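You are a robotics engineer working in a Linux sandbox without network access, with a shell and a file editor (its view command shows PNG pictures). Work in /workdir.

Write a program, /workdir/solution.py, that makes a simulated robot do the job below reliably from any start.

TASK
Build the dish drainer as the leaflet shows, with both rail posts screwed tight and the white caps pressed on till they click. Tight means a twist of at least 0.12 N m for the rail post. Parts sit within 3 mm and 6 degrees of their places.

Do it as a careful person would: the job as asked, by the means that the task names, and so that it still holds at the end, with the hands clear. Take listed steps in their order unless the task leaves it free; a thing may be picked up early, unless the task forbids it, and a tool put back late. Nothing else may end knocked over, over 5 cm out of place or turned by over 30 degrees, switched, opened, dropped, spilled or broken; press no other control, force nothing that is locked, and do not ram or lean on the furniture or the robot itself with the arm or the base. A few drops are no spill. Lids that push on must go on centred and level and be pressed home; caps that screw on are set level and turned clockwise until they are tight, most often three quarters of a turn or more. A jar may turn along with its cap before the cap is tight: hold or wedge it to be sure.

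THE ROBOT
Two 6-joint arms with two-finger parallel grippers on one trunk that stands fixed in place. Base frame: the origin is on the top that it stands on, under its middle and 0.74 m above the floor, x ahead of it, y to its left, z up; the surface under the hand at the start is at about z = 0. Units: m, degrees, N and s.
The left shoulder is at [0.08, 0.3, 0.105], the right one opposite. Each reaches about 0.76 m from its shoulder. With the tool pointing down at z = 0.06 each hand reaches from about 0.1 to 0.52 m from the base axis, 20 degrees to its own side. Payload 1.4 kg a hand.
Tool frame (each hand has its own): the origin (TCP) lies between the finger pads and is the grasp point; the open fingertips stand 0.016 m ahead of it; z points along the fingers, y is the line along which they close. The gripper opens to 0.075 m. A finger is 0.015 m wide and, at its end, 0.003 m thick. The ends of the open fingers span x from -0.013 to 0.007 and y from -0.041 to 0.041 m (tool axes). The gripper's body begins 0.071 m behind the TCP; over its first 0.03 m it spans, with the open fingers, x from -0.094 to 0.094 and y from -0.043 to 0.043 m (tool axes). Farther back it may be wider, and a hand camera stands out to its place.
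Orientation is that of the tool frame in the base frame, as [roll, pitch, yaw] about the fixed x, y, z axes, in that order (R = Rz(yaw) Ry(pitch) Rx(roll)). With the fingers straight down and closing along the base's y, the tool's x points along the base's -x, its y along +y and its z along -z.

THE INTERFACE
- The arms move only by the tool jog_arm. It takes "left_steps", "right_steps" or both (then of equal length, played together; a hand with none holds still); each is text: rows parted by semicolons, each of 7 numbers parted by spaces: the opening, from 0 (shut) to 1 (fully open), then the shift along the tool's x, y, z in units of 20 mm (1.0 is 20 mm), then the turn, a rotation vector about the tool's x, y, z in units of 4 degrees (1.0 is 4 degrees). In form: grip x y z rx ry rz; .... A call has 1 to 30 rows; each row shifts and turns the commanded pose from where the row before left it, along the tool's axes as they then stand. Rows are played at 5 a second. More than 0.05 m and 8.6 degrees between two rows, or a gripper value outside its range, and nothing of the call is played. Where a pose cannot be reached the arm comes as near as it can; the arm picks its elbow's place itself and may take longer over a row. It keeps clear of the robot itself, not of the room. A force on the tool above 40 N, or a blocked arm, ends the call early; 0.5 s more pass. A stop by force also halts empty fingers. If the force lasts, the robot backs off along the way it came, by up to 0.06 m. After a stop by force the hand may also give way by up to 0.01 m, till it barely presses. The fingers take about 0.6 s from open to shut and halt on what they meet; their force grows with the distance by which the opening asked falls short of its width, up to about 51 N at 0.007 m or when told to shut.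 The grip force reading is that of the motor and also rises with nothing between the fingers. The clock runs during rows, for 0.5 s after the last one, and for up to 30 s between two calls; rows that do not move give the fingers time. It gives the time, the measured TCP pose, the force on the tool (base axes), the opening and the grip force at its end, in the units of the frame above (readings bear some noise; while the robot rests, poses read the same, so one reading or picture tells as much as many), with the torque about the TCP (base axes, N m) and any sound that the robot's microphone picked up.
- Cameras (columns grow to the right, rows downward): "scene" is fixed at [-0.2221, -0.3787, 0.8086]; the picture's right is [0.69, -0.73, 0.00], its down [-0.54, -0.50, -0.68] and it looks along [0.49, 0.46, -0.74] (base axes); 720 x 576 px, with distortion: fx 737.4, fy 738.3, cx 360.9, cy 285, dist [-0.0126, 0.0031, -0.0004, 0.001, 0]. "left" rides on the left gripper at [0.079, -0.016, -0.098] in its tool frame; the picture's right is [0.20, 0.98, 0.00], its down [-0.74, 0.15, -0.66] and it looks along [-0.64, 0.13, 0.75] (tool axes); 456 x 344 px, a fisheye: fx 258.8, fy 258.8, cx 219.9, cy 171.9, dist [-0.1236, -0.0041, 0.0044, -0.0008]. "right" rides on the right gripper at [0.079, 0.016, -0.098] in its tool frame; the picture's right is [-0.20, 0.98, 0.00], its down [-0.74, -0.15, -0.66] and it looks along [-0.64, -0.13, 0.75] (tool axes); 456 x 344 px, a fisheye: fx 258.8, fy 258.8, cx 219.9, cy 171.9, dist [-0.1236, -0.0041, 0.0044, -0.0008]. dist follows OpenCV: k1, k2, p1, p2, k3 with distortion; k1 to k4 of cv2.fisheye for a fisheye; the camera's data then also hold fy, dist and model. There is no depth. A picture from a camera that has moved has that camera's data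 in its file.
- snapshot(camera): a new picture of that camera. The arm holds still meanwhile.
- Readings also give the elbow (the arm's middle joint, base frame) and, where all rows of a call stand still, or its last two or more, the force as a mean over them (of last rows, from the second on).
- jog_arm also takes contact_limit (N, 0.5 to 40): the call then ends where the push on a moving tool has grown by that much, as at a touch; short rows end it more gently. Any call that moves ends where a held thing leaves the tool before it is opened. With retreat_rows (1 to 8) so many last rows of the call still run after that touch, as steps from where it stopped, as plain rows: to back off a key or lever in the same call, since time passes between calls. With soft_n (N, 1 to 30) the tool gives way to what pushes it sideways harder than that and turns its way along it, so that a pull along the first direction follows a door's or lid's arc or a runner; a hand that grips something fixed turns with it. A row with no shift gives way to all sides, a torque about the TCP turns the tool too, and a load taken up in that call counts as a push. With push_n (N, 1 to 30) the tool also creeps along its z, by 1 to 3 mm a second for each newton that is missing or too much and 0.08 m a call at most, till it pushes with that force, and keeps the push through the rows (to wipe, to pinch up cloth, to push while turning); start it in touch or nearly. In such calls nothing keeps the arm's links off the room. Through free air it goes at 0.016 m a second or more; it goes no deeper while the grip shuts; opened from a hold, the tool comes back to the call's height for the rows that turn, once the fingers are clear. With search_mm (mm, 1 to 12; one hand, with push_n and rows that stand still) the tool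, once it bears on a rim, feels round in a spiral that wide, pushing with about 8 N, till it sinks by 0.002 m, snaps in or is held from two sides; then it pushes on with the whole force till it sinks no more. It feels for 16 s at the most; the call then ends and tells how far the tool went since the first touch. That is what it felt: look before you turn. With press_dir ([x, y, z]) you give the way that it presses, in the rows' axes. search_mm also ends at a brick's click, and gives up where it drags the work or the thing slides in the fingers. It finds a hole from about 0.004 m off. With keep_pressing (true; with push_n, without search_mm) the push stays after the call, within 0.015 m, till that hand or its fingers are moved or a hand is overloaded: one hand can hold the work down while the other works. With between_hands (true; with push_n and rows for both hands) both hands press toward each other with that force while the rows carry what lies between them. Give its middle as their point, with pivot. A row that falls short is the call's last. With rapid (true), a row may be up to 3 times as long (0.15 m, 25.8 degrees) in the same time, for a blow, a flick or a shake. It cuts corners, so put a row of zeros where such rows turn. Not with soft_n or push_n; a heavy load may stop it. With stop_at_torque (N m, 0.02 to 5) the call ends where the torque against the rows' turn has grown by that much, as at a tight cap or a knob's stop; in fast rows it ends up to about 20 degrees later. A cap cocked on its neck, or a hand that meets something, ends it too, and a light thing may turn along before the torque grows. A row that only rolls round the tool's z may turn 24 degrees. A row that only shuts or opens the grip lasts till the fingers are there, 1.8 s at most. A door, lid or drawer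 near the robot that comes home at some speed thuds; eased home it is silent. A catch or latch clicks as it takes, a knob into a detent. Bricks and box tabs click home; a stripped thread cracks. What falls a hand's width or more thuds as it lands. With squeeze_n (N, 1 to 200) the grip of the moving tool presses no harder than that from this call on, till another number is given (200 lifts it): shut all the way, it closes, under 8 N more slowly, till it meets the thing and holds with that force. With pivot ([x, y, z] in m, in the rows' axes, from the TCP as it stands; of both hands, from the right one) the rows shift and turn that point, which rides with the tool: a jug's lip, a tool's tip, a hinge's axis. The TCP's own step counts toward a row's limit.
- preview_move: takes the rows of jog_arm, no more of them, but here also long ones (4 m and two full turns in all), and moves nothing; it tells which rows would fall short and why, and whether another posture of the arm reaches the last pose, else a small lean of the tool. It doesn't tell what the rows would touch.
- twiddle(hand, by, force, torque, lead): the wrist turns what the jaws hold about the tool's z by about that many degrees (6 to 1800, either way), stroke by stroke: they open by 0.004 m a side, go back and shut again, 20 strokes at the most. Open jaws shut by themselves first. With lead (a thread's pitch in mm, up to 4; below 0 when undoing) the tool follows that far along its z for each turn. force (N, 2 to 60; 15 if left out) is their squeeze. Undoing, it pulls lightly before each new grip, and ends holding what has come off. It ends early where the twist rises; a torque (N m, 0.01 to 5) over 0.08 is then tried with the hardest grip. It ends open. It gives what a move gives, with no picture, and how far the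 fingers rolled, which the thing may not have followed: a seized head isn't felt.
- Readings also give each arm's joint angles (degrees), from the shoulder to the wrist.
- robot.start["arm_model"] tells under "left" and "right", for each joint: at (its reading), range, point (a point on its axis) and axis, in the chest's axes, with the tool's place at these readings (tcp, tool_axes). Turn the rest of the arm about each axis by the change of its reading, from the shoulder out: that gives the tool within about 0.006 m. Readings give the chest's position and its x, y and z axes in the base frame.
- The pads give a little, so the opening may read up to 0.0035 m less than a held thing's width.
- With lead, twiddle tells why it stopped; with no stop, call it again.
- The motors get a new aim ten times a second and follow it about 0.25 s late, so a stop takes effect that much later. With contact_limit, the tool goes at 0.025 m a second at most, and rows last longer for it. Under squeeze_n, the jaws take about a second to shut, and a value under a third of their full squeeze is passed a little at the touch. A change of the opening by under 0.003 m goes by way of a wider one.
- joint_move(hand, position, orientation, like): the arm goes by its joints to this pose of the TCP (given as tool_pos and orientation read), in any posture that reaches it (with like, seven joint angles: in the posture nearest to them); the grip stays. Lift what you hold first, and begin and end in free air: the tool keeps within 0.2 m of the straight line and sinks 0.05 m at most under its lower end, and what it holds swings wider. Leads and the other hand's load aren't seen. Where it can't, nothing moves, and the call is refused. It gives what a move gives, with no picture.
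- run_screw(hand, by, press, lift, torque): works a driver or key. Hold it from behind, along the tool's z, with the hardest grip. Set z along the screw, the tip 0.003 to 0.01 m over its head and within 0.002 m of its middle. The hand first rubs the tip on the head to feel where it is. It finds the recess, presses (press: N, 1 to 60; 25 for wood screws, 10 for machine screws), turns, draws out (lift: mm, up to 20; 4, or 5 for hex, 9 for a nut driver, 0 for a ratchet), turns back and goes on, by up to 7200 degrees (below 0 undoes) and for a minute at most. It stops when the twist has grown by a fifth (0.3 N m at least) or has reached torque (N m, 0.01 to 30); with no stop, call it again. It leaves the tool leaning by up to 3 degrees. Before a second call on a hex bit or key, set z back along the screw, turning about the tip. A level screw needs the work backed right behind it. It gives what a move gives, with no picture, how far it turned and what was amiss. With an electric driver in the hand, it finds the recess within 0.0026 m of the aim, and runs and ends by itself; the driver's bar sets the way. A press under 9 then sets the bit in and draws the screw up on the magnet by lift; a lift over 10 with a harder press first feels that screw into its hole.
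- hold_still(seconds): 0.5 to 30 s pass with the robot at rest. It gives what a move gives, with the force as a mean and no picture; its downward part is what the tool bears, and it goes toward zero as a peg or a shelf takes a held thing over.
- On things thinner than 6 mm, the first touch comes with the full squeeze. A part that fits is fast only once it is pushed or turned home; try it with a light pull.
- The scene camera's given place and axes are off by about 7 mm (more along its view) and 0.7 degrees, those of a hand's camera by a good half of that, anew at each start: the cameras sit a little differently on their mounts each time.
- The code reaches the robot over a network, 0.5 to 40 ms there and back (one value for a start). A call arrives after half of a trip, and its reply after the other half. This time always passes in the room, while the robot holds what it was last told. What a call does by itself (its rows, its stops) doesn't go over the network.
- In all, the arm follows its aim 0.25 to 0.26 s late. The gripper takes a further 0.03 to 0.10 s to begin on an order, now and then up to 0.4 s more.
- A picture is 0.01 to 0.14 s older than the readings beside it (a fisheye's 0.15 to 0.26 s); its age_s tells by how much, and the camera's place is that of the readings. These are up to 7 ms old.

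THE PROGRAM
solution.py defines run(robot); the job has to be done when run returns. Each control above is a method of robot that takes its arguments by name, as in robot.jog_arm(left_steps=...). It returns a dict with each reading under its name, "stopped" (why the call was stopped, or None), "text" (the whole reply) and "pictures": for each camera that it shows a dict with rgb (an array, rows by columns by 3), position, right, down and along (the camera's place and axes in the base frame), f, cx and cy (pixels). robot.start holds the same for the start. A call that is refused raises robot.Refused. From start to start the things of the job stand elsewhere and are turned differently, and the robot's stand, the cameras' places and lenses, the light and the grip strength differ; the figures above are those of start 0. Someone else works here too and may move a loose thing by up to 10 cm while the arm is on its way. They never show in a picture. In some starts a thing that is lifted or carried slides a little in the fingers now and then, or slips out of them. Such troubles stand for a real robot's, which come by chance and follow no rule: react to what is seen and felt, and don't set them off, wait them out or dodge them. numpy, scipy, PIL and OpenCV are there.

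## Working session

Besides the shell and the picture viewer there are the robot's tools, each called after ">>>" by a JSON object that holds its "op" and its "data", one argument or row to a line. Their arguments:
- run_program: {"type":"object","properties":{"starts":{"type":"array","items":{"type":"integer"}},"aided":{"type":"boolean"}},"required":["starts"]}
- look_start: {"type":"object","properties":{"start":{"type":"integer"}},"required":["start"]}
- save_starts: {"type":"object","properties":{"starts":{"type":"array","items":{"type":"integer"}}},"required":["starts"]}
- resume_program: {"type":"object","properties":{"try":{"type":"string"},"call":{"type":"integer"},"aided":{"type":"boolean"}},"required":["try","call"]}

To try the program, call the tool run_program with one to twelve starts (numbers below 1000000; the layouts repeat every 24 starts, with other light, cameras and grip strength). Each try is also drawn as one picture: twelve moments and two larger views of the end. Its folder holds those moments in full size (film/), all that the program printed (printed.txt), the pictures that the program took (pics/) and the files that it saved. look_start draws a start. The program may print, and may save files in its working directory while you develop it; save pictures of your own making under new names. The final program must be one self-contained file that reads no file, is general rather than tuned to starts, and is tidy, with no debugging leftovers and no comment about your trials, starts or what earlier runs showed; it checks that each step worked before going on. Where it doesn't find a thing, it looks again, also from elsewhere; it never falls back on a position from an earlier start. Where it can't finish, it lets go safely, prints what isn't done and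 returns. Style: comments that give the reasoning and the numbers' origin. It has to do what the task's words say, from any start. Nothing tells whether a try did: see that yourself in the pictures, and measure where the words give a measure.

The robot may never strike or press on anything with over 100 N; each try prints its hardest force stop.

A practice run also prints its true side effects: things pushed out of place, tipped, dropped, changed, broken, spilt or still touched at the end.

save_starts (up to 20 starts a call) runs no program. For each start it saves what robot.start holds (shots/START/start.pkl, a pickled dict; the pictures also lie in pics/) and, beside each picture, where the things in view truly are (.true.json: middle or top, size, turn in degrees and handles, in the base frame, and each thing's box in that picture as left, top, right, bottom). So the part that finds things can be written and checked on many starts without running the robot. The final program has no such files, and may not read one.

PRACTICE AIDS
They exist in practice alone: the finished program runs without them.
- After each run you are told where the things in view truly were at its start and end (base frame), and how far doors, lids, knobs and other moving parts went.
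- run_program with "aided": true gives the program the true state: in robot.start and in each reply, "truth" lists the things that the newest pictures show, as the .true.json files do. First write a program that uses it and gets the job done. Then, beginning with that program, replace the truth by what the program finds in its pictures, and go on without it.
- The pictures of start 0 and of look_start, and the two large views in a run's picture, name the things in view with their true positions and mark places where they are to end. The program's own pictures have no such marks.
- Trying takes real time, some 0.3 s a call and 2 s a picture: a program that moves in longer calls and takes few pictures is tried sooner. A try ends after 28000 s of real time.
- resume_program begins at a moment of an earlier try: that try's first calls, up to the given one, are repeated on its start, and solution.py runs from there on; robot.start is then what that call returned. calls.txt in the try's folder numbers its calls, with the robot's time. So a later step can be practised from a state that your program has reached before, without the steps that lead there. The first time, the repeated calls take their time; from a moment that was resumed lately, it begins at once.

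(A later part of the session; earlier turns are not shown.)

View /workdir/v/m.png

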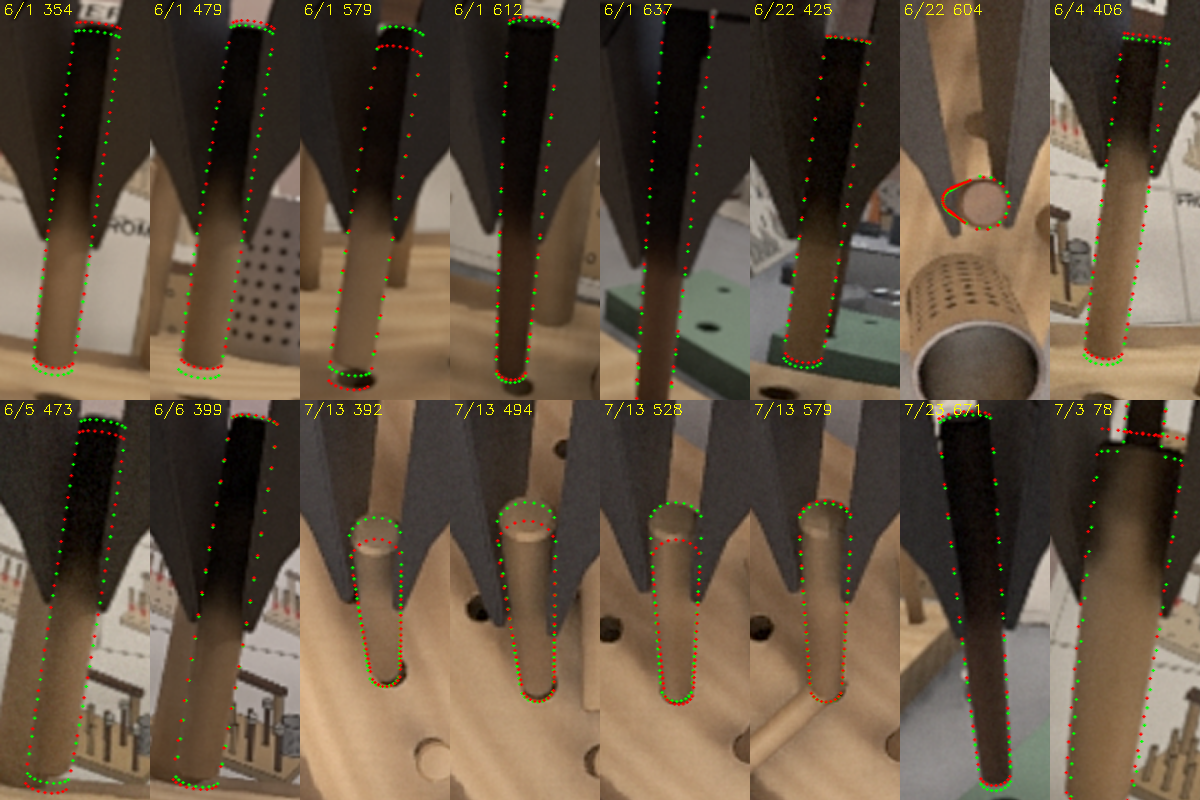

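```bash
cd /workdir && wc -l src/* && ls dev runs | head -100
```

```text
Run 026 (starts 0,1,2,4,5,6,7,10,17,22): 7/10 complete (17: rail, 1 and 5: a cap). /tmp/src_026
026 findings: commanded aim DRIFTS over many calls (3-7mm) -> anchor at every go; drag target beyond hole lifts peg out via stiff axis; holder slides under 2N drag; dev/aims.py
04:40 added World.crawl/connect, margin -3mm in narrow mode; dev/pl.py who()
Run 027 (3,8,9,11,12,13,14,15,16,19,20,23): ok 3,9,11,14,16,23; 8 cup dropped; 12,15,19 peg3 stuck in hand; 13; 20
    96 src/10_geom.py
   151 src/20_view.py
   313 src/30_arm.py
   154 src/40_base.py
   193 src/50_parts.py
   208 src/60_world.py
   204 src/70_find.py
   216 src/75_survey.py
   234 src/80_plan.py
   292 src/85_fit.py
   104 src/90_job.py
  2165 total
dev:
aims.py
bel.py
caph.py
caps.py
capset.py
e1.py
e2.py
e3.py
e4.py
e5.py
e6.py
e7.py
e8.py
ed.py
fing.py
fric.py
h.py
heldset.py
heldtest.py
hist.py
hs.py
j1.py
j2.py
k1.py
k2.py
logwrap.py
mock.py
mw.py
off.py
offers.py
p1.py
pl.py
rep.py
rv.py
s1.py
sb.sh
seq.py
smoke.py
sn.py
sv.py
t.sh
v8.pkl

runs:
003_start0
004_start0
005_start0
006_start0
007_start0
008_start0
009_start0
009_start24
010_start0
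011_start0
012_start0
013_start0
014_start0
015_start0
016_start1
016_start13
016_start17
016_start19
016_start2
016_start20
016_start6
016_start9
017_start11
017_start16
017_start22
017_start23
017_start8
017_start9
018_start0
018_start1
018_start19
018_start2
018_start8
018_start9
019_start2
020_start0
020_start1
020_start13
020_start19
020_start2
020_start8
020_start9
021_start0
021_start1
022_start19
022_start3
022_start8
023_start0
023_start11
023_start17
023_start22
023_start23
023_start3
023_start8
023_start9
```

```bash
cd /workdir && cat src/85_fit*
```

```text
# ---------------------------------------------------------------- fitting parts

# A leaning end catches in its hole from 0 to 10 mm short of it, and up to 2 mm beside it.
# Where it lands, try by try (mm along and across the drag):
LANDINGS = [(-5, 0), (-8, 0), (-6, 1.5), (-6, -1.5), (-2, 0), (-11, 0)]
PAD_TORQUE = 0.125          # N m; half of what turns a part between the pads
PEG_SWAY = 7.0              # mm; how far the top of a glass peg gives way in its loose hole
PUSHES = (6.0, 15.0, 22.0)  # N; most parts sink under the first, and a cap clicks at about 12 N
MAX_BEND = 10 * DEG         # the farthest that a push may take a joint's aim from the joint
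SCREW_SQUEEZE = 42.0        # N; the pads slip round a post at about 0.3 N m then, which is tight and spares the thread
TIGHT = 0.14                # N m beyond the wrist's own friction; the task asks for 0.12
SEATED = 2.2 * MM           # the task allows 3 mm, and the pictures tell a height to within 1 mm


def squared(local):
    """The nearest pose, in tool axes, at which a part lies centred and flat between the pads."""
    across = local[:3, :3] @ unit(local[1, :3] * [1, 1, 0])
    local = pose(PAD) @ nudge(np.r_[0, 0, 0, np.cross(across, EY)]) @ pose(-PAD) @ local
    return shift(y=-local[1, 3]) @ local


class Fitter:
    """The hand work: taking a part, easing it into its place, and making it fast."""

    def __init__(self, world, eyes, survey, planner):
        self.world, self.eyes, self.survey, self.planner = world, eyes, survey, planner

    def take(self, carry):
        """Grips a part; tells False, before touching it, if it has to be planned for anew."""
        part, arm, kind = carry.part, carry.arm, carry.part.kind
        planned = carry.place @ carry.hold
        grasp = inverse(part.pose) @ planned
        self.world.go(arm, arm.joints_for(shift(z=clear_above(part, planned)) @ planned), carry.opening)
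        if not self.survey.sight(part, [self.eyes.look(arm)]) > STILL_THERE:
            self.survey.doubt(part)
        tool = part.pose @ grasp
        if norm((tool - planned)[:3, 3]) > 9 * MM:
            return False
        spare = apply(tool, FINGERTIPS)[:, 2].min() - part.skin[:, 2].min()
        # A low part leaves no room for an error in height, so the fingertips go on till they touch what it lies on.
        rises = np.r_[np.arange(clear_above(part, tool), 14 * MM, -7 * MM), np.array([11, 8, 6, 5]) * MM]
        arm.settle(arm.joints_for(shift(z=rises + max(-spare, 0)) @ tool), PAD)
        arm.move(arm.joints_for(shift(z=np.linspace(4 * MM + max(-spare, 0), -(spare + 2 * MM) * (spare < 8 * MM), 4)) @ tool))
        trace('  at', apply(inverse(arm.pose), tool[:3, 3]) * 1000, 'tips', (apply(arm.pose, FINGERTIPS)[:, 2].min() - part.skin[:, 2].min()) * 1000, arm.force)
        arm.grip(0.0, squeeze_n=200)
        trace('  gripped', arm.width * 1000, arm.reply[arm.side + '_gripper_force'])
        if not arm.grips(kind):
            self.survey.doubted.append(part)
            raise Setback(f"the {kind.name} is not between the fingers")
        # The jaws centre the part and square it to their pads.
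        local = inverse(arm.pose) @ tool
        local = pose(local[:3, 3] * [1, 0, 1]) @ spin(1, turn_of(local)[1]) @ inverse(carry.hold)
        part.put(arm.pose @ local, arm)
        arm.held = part
        return True

    def see_held(self, arm, view):
        """Finds how far the part has slid or turned between the pads; the farther, the clearer the picture must be.

        The camera sits to one side of the jaws, so the knowledge that they centre the part also tells its distance.
        """
        part, kind, tool = arm.held, arm.held.kind, arm.pose
        expected, trials = tool @ squared(part.local), []
        along = expected[:3, 2 if kind.round else 0]
        frame = pose(apply(tool, PAD), np.c_[along, np.cross(tool[:3, 1], along), tool[:3, 1]])

        def moved(x):
            return frame @ nudge(x) @ inverse(frame)

        # Shifts along the part, sideways on the pads and toward one pad, then turns about these.
        spread = np.array([3 * MM, 2 * MM, 0.12 * MM, 0.1 * DEG, 0.2 * DEG, 1.5 * DEG])
        if kind is CAP:
            spread[[0, 5]] = 1.0 * MM, 0.3 * DEG    # it was gripped with the fingertips on the table, and has no lever
        slides = grid(np.linspace(-1, 1, 41) * min(kind.half.max() / 2, 25 * MM), np.arange(-8, 9, 2) * MM, [0])
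        for turn in [0] if kind is CAP else np.arange(-36, 37, 1.5) * DEG:
            shifts = apply(spin(2, turn), slides)
            rarity = np.log1p((slides / spread[:3]) ** 2).sum(1) + np.log1p((turn / spread[5]) ** 2)
            outline = kind.outline(moved([0, 0, 0, 0, 0, turn]) @ expected, view.eye)
            scores = contrast(view, outline, shifts @ frame[:3, :3].T, None) - (1.5 if kind is CAP else 0.5) * rarity
            trials.append((scores.max(), np.r_[shifts[scores.argmax()], 0, 0, turn]))
        start = max(trials, key=lambda trial: trial[0])[1]
        outline = placed(inverse(moved(start)), kind.outline(moved(start) @ expected, view.eye))
        x, _, hits = fit_edges(view, lambda x: placed(moved(x), outline), np.hypot(spread, start), None, (2, 1.5), start)
        trace('  held', hits.sum() / (len(hits) + 3), (apply(moved(x) @ expected, part.kind.low * EZ) - apply(expected, part.kind.low * EZ)) @ frame[:3, :3] * 1000, x[3:] / DEG)
        part.put(moved(x) @ expected if hits.sum() > 0.4 * len(hits) + 2 else expected, arm)

    def approach(self, arm, site, way):
        """Brings the held part over its place, and looks at both. way(place, side) gives the part's pose there."""
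        part = arm.held
        (cost,), (place,), (side,) = self.planner.stances(arm, part, site, inverse(part.local)[None])
        if np.isinf(cost):
            raise Setback(f"the {part.kind.name} cannot be placed as it is held")
        turn = inverse(site.pose) @ place
        self.world.go(arm, arm.joints_for(way(place, side) @ inverse(part.local)))
        view = self.eyes.look(arm)
        if site.parent and self.survey.sight(site.parent, [view]) < STILL_THERE:
            self.survey.doubt(site.parent)
        # The dark holes behind the part's end look much like that end, so their rims are blanked out.
        for hole in sites(site.parent) if site.parent else []:
            if hole.kind not in (CAP, RAIL):
                rim = circle(hole.kind.solids[-1].half[0] + 0.4 * MM, 24, hole.kind.low + hole.depth)
                cv2.polylines(view.open, [np.round(view.project(apply(hole.pose, rim))).astype(np.int32)], True, 0, 2)
        self.see_held(arm, view)
        return site.pose @ turn, side

    def set_down(self, arm, site):
        """Lowers the held part onto the table till it rests there."""
        place = self.approach(arm, site, lambda place, _: shift(z=HOVER) @ place)[0]
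        rises = np.array([11, 8, 5, 2, 0, -2, -3]) * MM
        arm.move(arm.joints_for(shift(z=rises) @ place @ inverse(arm.held.local)))

    def offer(self, arm, site, landing):
        """Starts the held part in its place; tells whether it went in.

        Holes have no lead-in and the arm is good to a millimetre or two only. So the part lands leaning, short of
        its place, is dragged till its low edge catches, and is stood up there with a little wiggle.
        """
        part, kind = arm.held, arm.held.kind

        def axes(place, side):
            """Along the drag, across it, and up."""
            toward = drag_of(kind, place @ leaning(kind, side))
            return np.array([toward, np.cross(EZ, toward), EZ])

        def poses(place, side, rows):
            """Rows give the lower end's way along the drag and height over the rim in mm, and the share of the lean."""
            return np.array([pose([way, landing[1], height + site.depth / MM] @ axes(place, side) * MM)
                             @ place @ leaning(kind, side * share) for way, height, share in rows])

        stance = self.approach(arm, site, lambda *stance: poses(*stance, [(landing[0], HOVER / MM, 1)])[0])
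        self.eyes.calibration.loosen(1.5 * MM)
        frame, end = axes(*stance), apply(part.local, kind.low * EZ)

        def path(rows):
            return arm.joints_for(poses(*stance, rows) @ inverse(part.local))

        def move(rows, forces=np.zeros(3), still=0):
            """Gives where the lower end has got to, in mm."""
            arm.move(path(rows), forces=forces @ frame, point=end, still=still)
            gap = frame @ (apply(arm.pose, end) - apply(site.pose, (kind.low + site.depth) * EZ)) / MM
            trace('    end', gap, frame[:2] @ part.pose[:3, 2] / DEG, frame @ arm.force)
            return gap

        give, sway = frame @ arm.give(end) @ frame.T, PEG_SWAY * (kind is CAP)
        trace('  offer side', stance[1], landing, 'give', give[2] * 1000, np.diag(give)[:2] * 1000, 'lever', norm(end - PAD) * 1000, 'K', np.linalg.inv(give)[2] / 1000)
        arm.settle(path([(landing[0], z, 1) for z in (11, 8, 6, 5)]), end)
        landed = move([(landing[0], z, 1) for z in (3, 1, -0.5, -2)])
        ways = np.linspace(min(landed[0], -2), 3 + sway, 5 + int((max(-landed[0], 0) + sway) / 2))[1:]
        # The holders are so light that they slide under a newton or so.
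        pull = np.clip(PAD_TORQUE / norm(end - PAD), 1.3, 2.0) if site.parent.kind is BASE else 0.7
        drag = pull * np.minimum(0.5 + 0.25 * np.arange(len(ways)), 1)
        # The wrist is soft, and the line from it to the end is stiff. That turns a push along the drag, or an aim
        # beyond where the end has caught, into a rise; the downward force has to outweigh both.
        lift = np.linalg.inv(give)[2, 0] * np.maximum(ways + 2 - sway, 0) * MM
        down = np.clip(np.maximum((drag * give[2, 0] + 3.5 * MM) / give[2, 2], 1.1 * pull + lift), 1.1 * pull, 6)
        steer = np.clip((landing[1] - landed[1]) / max(-landed[0], 3), -0.4, 0.4)
        across = steer * drag + 0.3 * (-1) ** np.arange(len(ways))
        dragged = move([(way, landed[2] - 1, 1) for way in ways], np.c_[drag, across, -down], 1)
        if dragged[0] > 9 + 1.5 * sway and dragged[2] > landed[2] - 2:
            return False
        depth, lean = landed[2] - np.arange(3, 10), np.maximum(np.linspace(0.8, -0.4, 7), 0)
        wiggle = np.c_[[0.8, 0.8, 0.8, 0.6, 0.4, 0, 0], [0.4, -0.4] * 3 + [0]] * pull
        stood = move(np.c_[(1 + sway) * (lean > 0.1), depth, lean], np.c_[wiggle, np.full(7, -max(down[-1], 2 * pull, 2.5))])
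        # Even beside its hole, the end's middle comes down by the height of its low edge.
        sunk = max(landed[2], -0.5) - stood[2] - kind.half[1] * LEANS[kind][1] / MM
        return sunk > 3.5 and (kind is CUP or norm(stood[:2]) < 14)

    def press(self, arm, site):
        """Pushes the started part home along its axis, so that the loose base is not shoved; tells whether it is in."""
        part, kind = arm.held, arm.held.kind
        point = apply(part.local, kind.low * EZ)
        start, rounds = apply(arm.pose, point), np.r_[circle(1, 3), -circle(1, 3), np.zeros((3, 3))]

        def height():
            return (part.pose - site.pose)[2, 3]

        for count, push in enumerate(PUSHES):
            # A cap takes its swaying peg back upright. The others go straight down from where their hole has led them.
            end = apply(arm.pose, point)
            home = np.r_[site.pose[:2, 3] if kind is CAP else end[:2], end[2] - max(height(), MM)]
            ends = end + np.outer([0.4, 0.7] + [1] * 7, home - end)
            # A little sideways force that goes round, and then some rocking, frees a part that has jammed askew.
            turns = Rotation.from_rotvec(np.cross(part.pose[:3, 2], EZ) + 2 * DEG * count * rounds).as_matrix()
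            push = min(push, MAX_BEND / np.abs(arm.rates(arm.q, point)[2] / STIFFNESS).max())
            forces = np.outer(np.r_[np.linspace(4, push, 4), [push] * 4, push / 2], -EZ) + rounds
            path = arm.joints_for(pose(ends, turns) @ pose(-end) @ arm.pose)
            arm.move(np.r_[path, path[-1:]], forces=np.r_[forces, [-2 * EZ]], point=point)
            trace('  pressed', push, (part.pose - site.pose)[:3, 3] * 1000, part.pose[:2, 2] / DEG, arm.force, self.clicked())
            if kind is not CAP and norm((apply(arm.pose, point) - start)[:2]) > 12 * MM + norm((start - site.pose[:3, 3])[:2]):
                return False
            if self.clicked() if kind is CAP else abs(height()) < 2.5 * MM:
                return True
            if height() < (-9 if kind is CAP else 0) * MM:
                break
        return abs(height()) < 7 * MM and kind is not CAP

    def clicked(self):
        """Whether a click has been heard since the last part was fitted."""
        return any(arm.clicked for arm in self.world.arms)

    def start_thread(self, arm, site):
        """Turns the post a little under a push, after which it stands by itself; tells whether it does.

        The stud sinks too little to be sure of it by the height. But light pushes from side to side move one that
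        stands beside its hole by 9 mm or more, and one in its hole by half of that at most.
        """
        post, turns = arm.held, spin(2, -np.arange(STROKE_STEP, FIRST_TURN + DEG, STROKE_STEP))
        place, stud = shift(z=THREAD) @ site.pose @ spin(2, yaw_of(inverse(site.pose) @ post.pose)), post.local[:3, 3]
        arm.move(arm.joints_for(place @ turns @ inverse(post.local)), forces=-PUSHES[0] * EZ, point=stud, still=1)
        trace('  started', (post.pose - site.pose)[:3, 3] * 1000, arm.force)
        rest, reached = np.tile(arm.q, (3, 1)), []
        for push in (1.3, -1.3, 0):
            arm.move(rest, forces=push * arm.pose[:3, 1] - 0.5 * EZ, point=stud)
            reached.append(apply(post.pose, POST.low * EZ))
        trace('  wiggled', (reached[0] - reached[1]) * 1000, (post.pose - site.pose)[:3, 3] * 1000)
        return norm(reached[0] - reached[1]) < 6.5 * MM and (post.pose - site.pose)[2, 3] < THREAD + 5 * MM

    def place(self, arm, site):
        """Puts the held part in a place and lets go of it. If it will not go in, it is put down to be taken anew."""
        part = arm.held
        fasten = self.start_thread if part.kind is POST and site.final else self.press
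        if not site.depth:
            self.set_down(arm, site)
        elif not (site.has(part) and fasten(arm, site)):
            if not any(self.offer(arm, site, landing) and fasten(arm, site) for landing in LANDINGS):
                self.planner.shun(arm, arm.q)
                if site.final:
                    self.put_down(arm)
                raise Setback(f"the {part.kind.name} does not go into its place")
        arm.grip(part.kind.width + PLAY)
        part.put(site.pose, site.parent)
        arm.held = None

    def put_down(self, arm):
        part, hold = arm.held, inverse(arm.held.local)[None]
        self.place(arm, min(self.planner.relays(part), key=lambda site: self.planner.stances(arm, part, site, hold)[0][0]))

    def screw(self, post):
        """Turns the started post clockwise, stroke by stroke, till it is down and two strokes running find it tight."""
        (arm, stroke), opening = self.planner.swing(post), POST.width + PLAY
        trace('  stroke', arm.side, len(stroke), np.arcsin(norm(stroke[0][:2, 2])) / DEG)
        self.world.go(arm, arm.joints_for(post.pose @ stroke[0]), opening)
        friction, tight = 0.08, 0
        # The thread takes about four turns.
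        for count in range(int(2400 * DEG / ((len(stroke) - 1) * STROKE_STEP))):
            self.eyes.calibration.loosen(1.5 * MM)
            view = self.eyes.look(arm)
            if self.survey.sight_base(view) < STILL_THERE:
                self.survey.doubt(post.parent)
            if tight >= (5 if self.height(post, [view]) > SEATED else 2):
                return
            path = arm.joints_for(post.pose @ stroke)
            arm.grip(0.0, squeeze_n=SCREW_SQUEEZE)
            if not arm.grips(POST):
                self.survey.doubted.append(post)
                raise Setback("the post is not between the fingers")
            arm.move(path[1:], forces=-(2.0 if count else 5.0) * EZ, point=inverse(stroke[0])[:3, 3])
            tight = tight + 1 if arm.twist > friction + TIGHT else 0
            trace('  turned', arm.twist, friction, arm.force, (arm.pose - post.pose @ stroke[-1])[:3, 3] * 1000, arm.reply.get('heard'))
            arm.grip(opening)
            arm.move(path[-2::-1], still=1)
            # The way back, with open jaws, shows the wrist's own friction.
            friction = (friction + max(-arm.twist, 0.06)) / 2
        raise Setback("the post does not get tight")

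    def height(self, part, views):
        """How far the worst point of a part on the base is above its place; not a number if the pictures do not show it."""
        frame = pose(part.pose[:3, 3], np.c_[EZ, EX, EY])
        spread = np.array([6 * MM, 0.3 * MM, 0.3 * MM, 0.3 * DEG, DEG, DEG])
        place, support = self.eyes.fit(part, views, (7 * MM, 0.1 * MM), spread, True, frame, 6 * MM)
        trace('  seated', support, (place - part.pose)[:3, 3] * 1000, place[:2, 2] / DEG)
        return (apply(place, part.kind.skin()) - part.skin)[:, 2].max() if support > 0.55 else np.nan

    def confirm(self, arm, part):
        """Checks that a part sits in its place: a cap by its click, the others by two pictures, or by more."""
        if part.kind is CAP:
            if not self.clicked():
                raise Setback("the cap has not clicked")
            return
        views = [self.eyes.look(arm)]
        self.world.rise(arm)
        for look in (lambda: [self.eyes.look(arm)], lambda: self.eyes.tour(part.skin[::5], 3)):
            views += look()
            self.survey.sight(part.parent, views[-3:])
            height = self.height(part, views)
            if -2 * SEATED < height < SEATED:
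                return
        part.put(shift(z=np.nan_to_num(height)) @ part.pose, part.parent)
        self.survey.doubted.append(part)
        raise Setback(f"the {part.kind.name} is not seen to sit in its place")
```

```bash
cd /workdir && cat src/10_geom.py src/20_view.py src/50_parts.py
```

```text
from collections import namedtuple
from contextlib import contextmanager, suppress
from itertools import islice, product

import cv2
import numpy as np
from scipy.ndimage import distance_transform_edt, map_coordinates
from scipy.sparse.csgraph import dijkstra
from scipy.spatial.transform import Rotation

MM = 0.001
DEG = np.pi / 180
EX, EY, EZ = np.eye(3)


# ---------------------------------------------------------------- geometry
# Poses are 4 x 4 matrices; every helper also takes stacks of them.

def norm(v):
    return np.linalg.norm(v, axis=-1)


def unit(v):
    return v / (norm(v)[..., None] + 1e-12)


def wrap(angle):
    return (angle + np.pi) % (2 * np.pi) - np.pi


def ramp(values, low, high):
    return np.clip((values - low) / (high - low), 0, 1)


def pose(position=(0, 0, 0), turn=np.eye(3)):
    position, turn = np.asarray(position, float), np.asarray(turn, float)
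    T = np.zeros(np.broadcast_shapes(position.shape[:-1], turn.shape[:-2]) + (4, 4))
    T[..., :3, :3], T[..., :3, 3], T[..., 3, 3] = turn, position, 1
    return T


def shift(x=0.0, y=0.0, z=0.0):
    return pose(np.stack(np.broadcast_arrays(x, y, z), -1))


def spin(axis, angle):
    """A turn about the x (0), y (1) or z (2) axis."""
    i, j = (axis + 1) % 3, (axis + 2) % 3
    T = np.tile(np.eye(4), np.shape(angle) + (1, 1))
    T[..., i, i] = T[..., j, j] = np.cos(angle)
    T[..., j, i] = np.sin(angle)
    T[..., i, j] = -T[..., j, i]
    return T


def nudge(v):
    """The pose of six numbers: a shift, then a rotation vector."""
    return pose(v[:3], cv2.Rodrigues(np.array(v[3:6], float))[0])


def turn_of(T):
    return Rotation.from_matrix(T[..., :3, :3]).as_rotvec()


def inverse(T):
    back = np.swapaxes(T[..., :3, :3], -1, -2)
    return pose(-(back @ T[..., :3, 3:])[..., 0], back)


def apply(T, points):
    points = np.asarray(points, float)
    if points.ndim == 1:
        return T[..., :3, :3] @ points + T[..., :3, 3]
    return points @ np.swapaxes(T[..., :3, :3], -1, -2) + T[..., None, :3, 3]


def flat_pose(x, y, yaw, z=0.0):
    return shift(x, y, z) @ spin(2, yaw)


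def yaw_of(T):
    return np.arctan2(T[..., 1, 0], T[..., 0, 0])


def circle(radius, count, z=0.0):
    a = np.arange(count) * 2 * np.pi / count
    return np.stack([radius * np.cos(a), radius * np.sin(a), np.full(count, z)], -1)


def grid(*axes):
    return np.stack(np.meshgrid(*axes, indexing="ij"), -1).reshape(-1, len(axes))


def jacobian(function, x, step=1e-6):
    value = function(x)
    return value, np.stack([(function(x + step * e) - value) / step for e in np.eye(len(x))], -1)


# ---------------------------------------------------------------- pictures

EDGE_NOISE = 0.5    # px; edges scatter by 0.1 to 0.2 px, but neighbouring ones err together


class View:
    """A picture with its lens and the camera's pose (x right, y down, z along the view)."""

    def __init__(self, picture):
        self.rgb = np.asarray(picture["rgb"], np.float32)
        self.focal = np.array([picture["f"], picture.get("fy", picture["f"])])
        self.centre = np.array([picture["cx"], picture["cy"]])
        self.fisheye = picture.get("model") == "fisheye"
        self.dist = np.asarray(picture.get("dist", np.zeros(5)), float)
        axes = np.array([picture["right"], picture["down"], picture["along"]], float).T
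        self.pose = pose(picture["position"], Rotation.from_matrix(axes).as_matrix())
        self.size = np.array(self.rgb.shape[1::-1])
        self.smooth = cv2.GaussianBlur(self.rgb, (0, 0), 0.7)
        self.arm = None
        # Where the room shows: off the border and, for a fisheye, inside its image circle.
        self.open = np.zeros(self.rgb.shape[:2], np.uint8)
        self.open[3:-3, 3:-3] = 1
        if self.fisheye:
            rows, columns = np.indices(self.open.shape)
            self.open[np.hypot(columns - self.centre[0], rows - self.centre[1]) > 0.89 * self.focal[0]] = 0

    @property
    def eye(self):
        return self.pose[:3, 3]

    def lens(self, points):
        """Pixels of points given in the camera's axes."""
        k = self.dist
        if self.fisheye:
            r = np.hypot(points[..., 0], points[..., 1]) + 1e-12
            t = np.minimum(np.arctan2(r, points[..., 2]), 1.5)
            s = t * t
            scale = t * (1 + s * (k[0] + s * (k[1] + s * (k[2] + s * k[3])))) / r
            return self.centre + self.focal * points[..., :2] * scale[..., None]
        depth = np.maximum(points[..., 2], 0.05)
        x, y = points[..., 0] / depth, points[..., 1] / depth
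        s = np.minimum(x * x + y * y, 1.5)
        g = 1 + s * (k[0] + s * (k[1] + s * k[4]))
        return self.centre + self.focal * np.stack([x * g + 2 * k[2] * x * y + k[3] * (s + 2 * x * x),
                                                    y * g + 2 * k[3] * x * y + k[2] * (s + 2 * y * y)], -1)

    def project(self, points):
        return self.lens((np.asarray(points) - self.eye) @ self.pose[:3, :3])

    def shows(self, pixels):
        at = np.clip(np.round(pixels), 0, self.size - 1).astype(int)
        return self.open[at[..., 1], at[..., 0]] > 0

    def rays(self, pixels):
        """Unit directions, in base axes, of pixels."""
        m = (np.asarray(pixels, float) - self.centre) / self.focal
        if self.fisheye:
            angles = np.linspace(0, 1.5, 1500)
            radii = (self.lens(np.stack([np.sin(angles), 0 * angles, np.cos(angles)], -1)) - self.centre) / self.focal
            t = np.interp(norm(m), radii[:, 0], angles)[..., None]
            d = np.concatenate([unit(m) * np.sin(t), np.cos(t)], -1)
        else:
            d = np.concatenate([m, np.ones_like(m[..., :1])], -1)
            for _ in range(6):
                d[..., :2] += m - (self.lens(d) - self.centre) / self.focal
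        return unit(d) @ self.pose[:3, :3].T

    def on_level(self, pixels, z):
        """Where the rays of these pixels come down to the height z."""
        d = self.rays(pixels)
        return self.eye + d * ((z - self.eye[2]) / np.minimum(d[..., 2], -1e-3))[..., None]


def sample(image, pixels):
    """Bilinear values of an image at pixels; a last axis of channels is kept."""
    at = [pixels[..., 1], pixels[..., 0]]
    if image.ndim == 2:
        return map_coordinates(image, at, order=1, mode="nearest")
    return np.stack([map_coordinates(image[..., c], at, order=1, mode="nearest") for c in range(image.shape[2])], -1)


def edge_normals(view, points, tangents, outward):
    """Pixels of outline points, and the picture's unit normals that point off the thing."""
    pixels = view.project(points)
    along = unit(view.project(points + 1e-4 * tangents) - pixels)
    normals = np.stack([along[..., 1], -along[..., 0]], -1)
    side = ((view.project(points + 1e-4 * outward) - pixels) * normals).sum(-1)
    return pixels, normals * np.where(side < 0, -1, 1)[..., None]


def find_edges(view, pixels, normals, reach, likeness):
    """The offset along each normal of the best colour edge near by, and a weight from 0 to 1 for it.

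    likeness is an image that is high on the thing; only edges at which it falls outward count.
    """
    steps = np.arange(-reach - 1.5, reach + 1.51, 0.5)
    line = pixels[:, None] + steps[:, None] * normals[:, None]
    colour = sample(view.smooth, line)
    slope = norm(colour[:, 2:] - colour[:, :-2])
    before, peak, after = slope[:, :-2], slope[:, 1:-1], slope[:, 2:]
    steps, line = steps[2:-2], line[:, 2:-2]
    merit = np.where((peak >= before) & (peak > after) & (peak > 3), peak / (peak + 15), 0)
    if likeness is not None:
        fall = sample(likeness, line - 2 * normals[:, None]) - sample(likeness, line + 2 * normals[:, None])
        merit = merit * np.clip(fall / 0.15, 0, 1)
    rows, best = np.arange(len(pixels)), (merit * np.exp(-(steps / reach) ** 2)).argmax(1)
    before, peak, after = before[rows, best], peak[rows, best], after[rows, best]
    offset = steps[best] + np.clip(0.25 * (after - before) / np.maximum(2 * peak - before - after, 1e-6), -0.5, 0.5)
    return offset, merit[rows, best]


def fit_edges(view, outline, spread, likeness, reaches=(5, 3, 2, 1.5), start=None, usable=None):
    """Fits the numbers x of outline(x) -> (points, tangents, outward) to the picture's edges.

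    spread is how far each number may be from zero. Gives x, what the edges alone tell about x
    (an information matrix), and for each usable outline point whether an edge confirms it.
    """
    x = np.zeros(len(spread)) if start is None else np.array(start, float)
    prior = np.diag(np.asarray(spread, float) ** -2)
    for reach in reaches:
        points, tangents, outward = outline(x)
        pixels, normals = edge_normals(view, points, tangents, outward)
        seen = view.shows(pixels) if usable is None else view.shows(pixels) & usable(points)
        offset, merit = find_edges(view, pixels, normals, reach, likeness)
        edges, merit = pixels + offset[:, None] * normals, merit * seen
        miss, J = jacobian(lambda y: ((view.project(outline(y)[0]) - edges) * normals).sum(1), x)
        step = np.zeros(len(x))
        for width in (reach, 0.5 * reach, 0.25 * reach, 0.25 * reach):
            weight = merit / (1 + ((miss + J @ step) / width) ** 2) ** 2 / EDGE_NOISE ** 2
            information = J.T @ (weight[:, None] * J)
            step = -np.linalg.solve(information + prior, J.T @ (weight * miss) + prior @ x)
        x = x + step
    return x, information, ((np.abs(miss + J @ step) < 1.0) & (merit > 0.15))[seen]


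def contrast(view, outline, shifts, likeness):
    """For each shift of an outline, how clearly the thing is inside it and something else outside."""
    points, tangents, outward = outline
    normals = edge_normals(view, points, tangents, outward)[1]
    pixels = view.project(points + shifts[:, None])
    if likeness is None:
        # Any edge that runs the outline's way counts.
        inside, outside, ahead, behind = [sample(view.smooth, pixels + 1.2 * way * step)
                                          for step in (normals, normals[:, ::-1] * [1, -1]) for way in (-1, 1)]
        edge = np.maximum(norm(inside - outside) - norm(ahead - behind), 0)
        fall = edge / (edge + 15) - 0.3
    else:
        fall = sample(likeness, pixels - 2 * normals) - sample(likeness, pixels + 2 * normals)
    return np.where(view.shows(pixels), np.clip(fall, -0.3, 0.6), -0.1 * (likeness is None)).sum(1)


# ---------------------------------------------------------------- things

class Solid:
    """A box, or with no width a cylinder, round a thing's z axis; sizes in mm."""

    def __init__(self, low, high, length, width=None):
        self.round = width is None
        self.half = np.array([length, width or length, high - low]) * MM / 2
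        self.middle = (low + high) * MM / 2 * EZ

    def distance(self, points):
        p = points - self.middle
        d = np.stack([norm(p[..., :2]), np.abs(p[..., 2])], -1) - self.half[1:] if self.round else np.abs(p) - self.half
        return norm(np.maximum(d, 0)) + np.minimum(d.max(-1), 0)

    def entry(self, eye, rays, swell):
        """How far each ray runs till it meets the solid, made larger all round by swell."""
        eye, half, rays = eye - self.middle, self.half + swell, rays + 1e-9
        a, b = (-half - eye) / rays, (half - eye) / rays
        near, far = np.minimum(a, b).max(-1), np.maximum(a, b).min(-1)
        if self.round:
            square, mixed = (rays[..., :2] ** 2).sum(-1), rays[..., :2] @ eye[:2]
            root = np.sqrt(np.maximum(mixed ** 2 - square * (eye[:2] @ eye[:2] - half[0] ** 2), 0))
            near, far = np.maximum(near, (-mixed - root) / square), np.minimum(far, (root - mixed) / square)
        return np.where((near < far) & (near > 0), near, np.inf)

    def rim(self, spacing):
        if self.round:
            return circle(self.half[0], max(int(2 * np.pi * self.half[0] / spacing), 5))
        corners = np.array([(1, 1, 0), (-1, 1, 0), (-1, -1, 0), (1, -1, 0), (1, 1, 0)]) * self.half
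        return np.concatenate([np.linspace(a, b, int(norm(b - a) / spacing) + 1, endpoint=False)
                               for a, b in zip(corners, corners[1:])])

    def skin(self, spacing):
        levels = np.linspace(-1, 1, int(2 * self.half[2] / spacing) + 2) * self.half[2]
        return np.concatenate([self.rim(spacing) + self.middle + z * EZ for z in levels])

    def outline(self, eye):
        """The silhouette as the eye sees it: points, tangents, and directions that lead off the solid."""
        eye, parts = eye - self.middle, []
        spacing = np.clip(self.half.max() / 8, 4 * MM, 12 * MM)
        if self.round:
            radius, tall = self.half[1], self.half[2] * EZ
            toward, half = np.arctan2(eye[1], eye[0]), np.arccos(min(radius / norm(eye[:2]), 1))
            for spoke in spin(2, toward + np.array([half, -half]))[:, :3, 0]:
                parts.append(line_outline(radius * spoke - tall, radius * spoke + tall, spoke, spacing))
            for way in (-1, 1):
                face_shows = way * eye[2] > tall[2]
                arc = np.linspace(half, 2 * np.pi - half, 11) if face_shows else np.linspace(-half, half, 11)
                spokes = spin(2, toward + arc[1:-1])[:, :3, 0]
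                parts.append((radius * spokes + way * tall, np.cross(EZ, spokes), spokes + way * EZ))
        else:
            faces = np.r_[np.eye(3), -np.eye(3)]
            beyond = faces @ eye - np.abs(faces) @ self.half
            facing = beyond >= min(beyond.max(), 0)
            for a in faces[facing]:
                for b in faces[~facing & (faces @ a == 0)]:
                    along = np.cross(a, b)
                    parts.append(line_outline((a + b - along) * self.half, (a + b + along) * self.half, a + b, spacing))
        return placed(pose(self.middle), join(*parts))


class Kind:
    """A shape, with its origin in the middle of the face that it rests on, and its colour.

    Things whose sides look as grey as the table have a ring (height, radius) on top that stands out.
    """

    def __init__(self, name, colour, *solids, ring=None, weight=0.0):
        self.name, self.colour, self.solids, self.ring, self.weight = name, colour, solids, ring, weight
        self.round, self.half, self.middle = solids[0].round, solids[0].half, solids[0].middle
        self.width = 2 * self.half[1]
        self.low = min(s.middle[2] - s.half[2] for s in solids)
        self.high = max(s.middle[2] + s.half[2] for s in solids)

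    def skin(self, spacing=13 * MM):
        return np.concatenate([s.skin(spacing) for s in self.solids])

    def rests(self):
        """The ways it can come to rest on something level, the steadiest first."""
        side = shift(z=self.half[1]) @ spin(0, np.pi / 2) @ pose(-self.middle)
        if not self.round:
            return [pose()]
        return [pose(), side, shift(z=self.high) @ spin(0, np.pi)] if self.high < 2 * self.width else [side, pose()]

    def outline(self, T, eye, whole=True):
        eye = apply(inverse(T), eye)
        points, tangents, outward = join(*[s.outline(eye) for s in self.solids])
        # An edge counts only where the thing's other solids are neither in front of it nor behind it.
        bare = np.all([np.isinf(s.entry(eye, unit(points - eye), -0.5 * MM)) for s in self.solids], 0)
        outline = points[bare], tangents[bare], outward[bare]
        if self is CAP and whole:
            crease = hole_outline(2 * self.middle, self.half[0], 20)
            outline = join(outline, [part[crease[2] @ eye < 0] for part in crease])
            # Between the fingers, only its near and far edges tell anything.
            outline = [part[np.abs(outline[0] @ unit(np.cross(eye, EZ))) < 7.5 * MM] for part in outline]
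        elif self.ring and unit(eye - self.high * EZ)[2] > 0.15:
            z, radius = np.array(self.ring) * MM
            points, tangents, inward = hole_outline(z * EZ, radius, 32)
            sides = (outline[0][:, 2] < z - MM) & whole
            outline = join([part[sides] for part in outline], (points, tangents, inward if self is CUP else -inward))
        if self is RAIL and whole and eye[2] > self.high:
            outline = join(outline, *[hole_outline(np.array([x, 0, self.high]), 5.75 * MM, 12) for x in (-0.1, 0.1)])
        return placed(T, outline)


# Sizes measured in calibrated close-up pictures. A post is a body, a spigot on top and a stud below.
BASE = Kind("base", "wood", Solid(0, 28, 320, 170))
POST = Kind("rail post", "wood", Solid(0, 115, 22), Solid(115, 135, 10), Solid(-13, 0, 8), weight=0.35)
RAIL = Kind("cloth rail", "dark wood", Solid(0, 16, 236, 24), weight=0.55)
CUP = Kind("cutlery cup", "steel", Solid(0, 100, 56), ring=(100, 25.5), weight=0.9)
PLATE_PEG = Kind("plate peg", "wood", Solid(0, 95, 12))
GLASS_PEG = Kind("glass peg", "dark wood", Solid(0, 135, 12))
CAP = Kind("cap", "white", Solid(0, 18, 21), Solid(21.5, 22, 12.5), ring=(17, 10.5))
LONG_HOLDER = Kind("holder of the plate pegs", "green", Solid(0, 22, 220, 89))
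SHORT_HOLDER = Kind("holder of the posts", "green", Solid(0, 22, 140, 89))
LEAFLET = Kind("leaflet", "white", Solid(0, 297, 2, 420))
LEAFLET_LEAN = 28 * DEG
PEG_DEPTH, CUP_DEPTH, CAP_DEPTH = 18 * MM, 18 * MM, 12 * MM
THREAD, FIRST_TURN = 5 * MM, 45 * DEG       # a post's stud drops in freely up to its last 5 mm
# What comes in each holder, and where its origin is.
SLOTS = {LONG_HOLDER: [(PLATE_PEG, (x, y, 6)) for x in (-90, -45, 0, 45, 90) for y in (-27, 27)],
         SHORT_HOLDER: [(GLASS_PEG, (x, 25, 6)) for x in (-50, 0, 50)] + [(POST, (x, -25, 22)) for x in (-35, 35)]}


class Thing:
    """A thing in the room; it rides with its parent, which may be another thing or an arm."""

    def __init__(self, kind, place, parent=None):
        self.kind, self.fitted = kind, False
        self.put(place, parent)

    def put(self, place, parent=None):
        self.parent, self.local = parent, place if parent is None else inverse(parent.pose) @ place

    @property
    def pose(self):
        return self.local if self.parent is None else self.parent.pose @ self.local

    @property
    def middle(self):
        return apply(self.pose, self.kind.middle)

    @property
    def skin(self):
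        return apply(self.pose, self.kind.skin())


class Site(Thing):
    """A place for a part; depth is how far it goes into, or over, what it stands on."""

    def __init__(self, kind, place, parent=None, depth=0.0, final=False):
        super().__init__(kind, place, parent)
        self.depth, self.final = depth, final

    def has(self, part):
        """Whether the part's lower end is in this place, if not yet all the way."""
        gap = (part.pose - self.pose)[:3, 3]
        return norm(gap[:2]) < (18 if self.kind is CAP else 8) * MM and abs(gap[2]) < self.depth - 5 * MM and part.pose[2, 2] > 0.9


def sites(stand):
    """The places in a holder, or those on the base in the leaflet's order.

    Within a step of the leaflet, the order keeps what is already fitted out of the hand's way.
    """
    def ordered(holes, direction):
        return [HOLES[k] for k in sorted(holes, key=lambda k: apply(stand.pose, HOLES[k]) @ direction)]

    if stand.kind is not BASE:
        return [Site(kind, stand.pose @ pose(np.array(at) * MM), stand, stand.kind.high - at[2] * MM - kind.low)
                for kind, at in SLOTS[stand.kind]]
    steps = [(POST, ordered(POST_HOLES, -EY), 0, -POST.low),
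             (RAIL, [HOLES[POST_HOLES].mean(0)], 2 * POST.half[2], POST.high - 2 * POST.half[2]),
             (CUP, [RECESS], -CUP_DEPTH, CUP_DEPTH),
             (PLATE_PEG, ordered(BACK_ROW, EY) + ordered(FRONT_ROW, EY), -PEG_DEPTH, PEG_DEPTH),
             (GLASS_PEG, ordered(GLASS_HOLES, -EX), -PEG_DEPTH, PEG_DEPTH),
             (CAP, ordered(GLASS_HOLES, -EX), GLASS_PEG.high - PEG_DEPTH - CAP_DEPTH, CAP_DEPTH)]
    return [Site(kind, stand.pose @ pose(hole + z * EZ), stand, depth, True)
            for kind, holes, z, depth in steps for hole in holes]


def obstacle(place, *sizes):
    return Thing(Kind("obstacle", None, Solid(*sizes)), place)


def limbs(arm, q=PARKED):
    """An arm as three plain obstacles: upper arm, forearm and hand."""
    shoulder, elbow, _, _, tool = arm.frames(q)
    return [obstacle(shoulder, -45, 300, 95), obstacle(elbow @ shift(x=-0.02), -30, 290, 120),
            obstacle(tool, -215, 16, 220, 110)]
```

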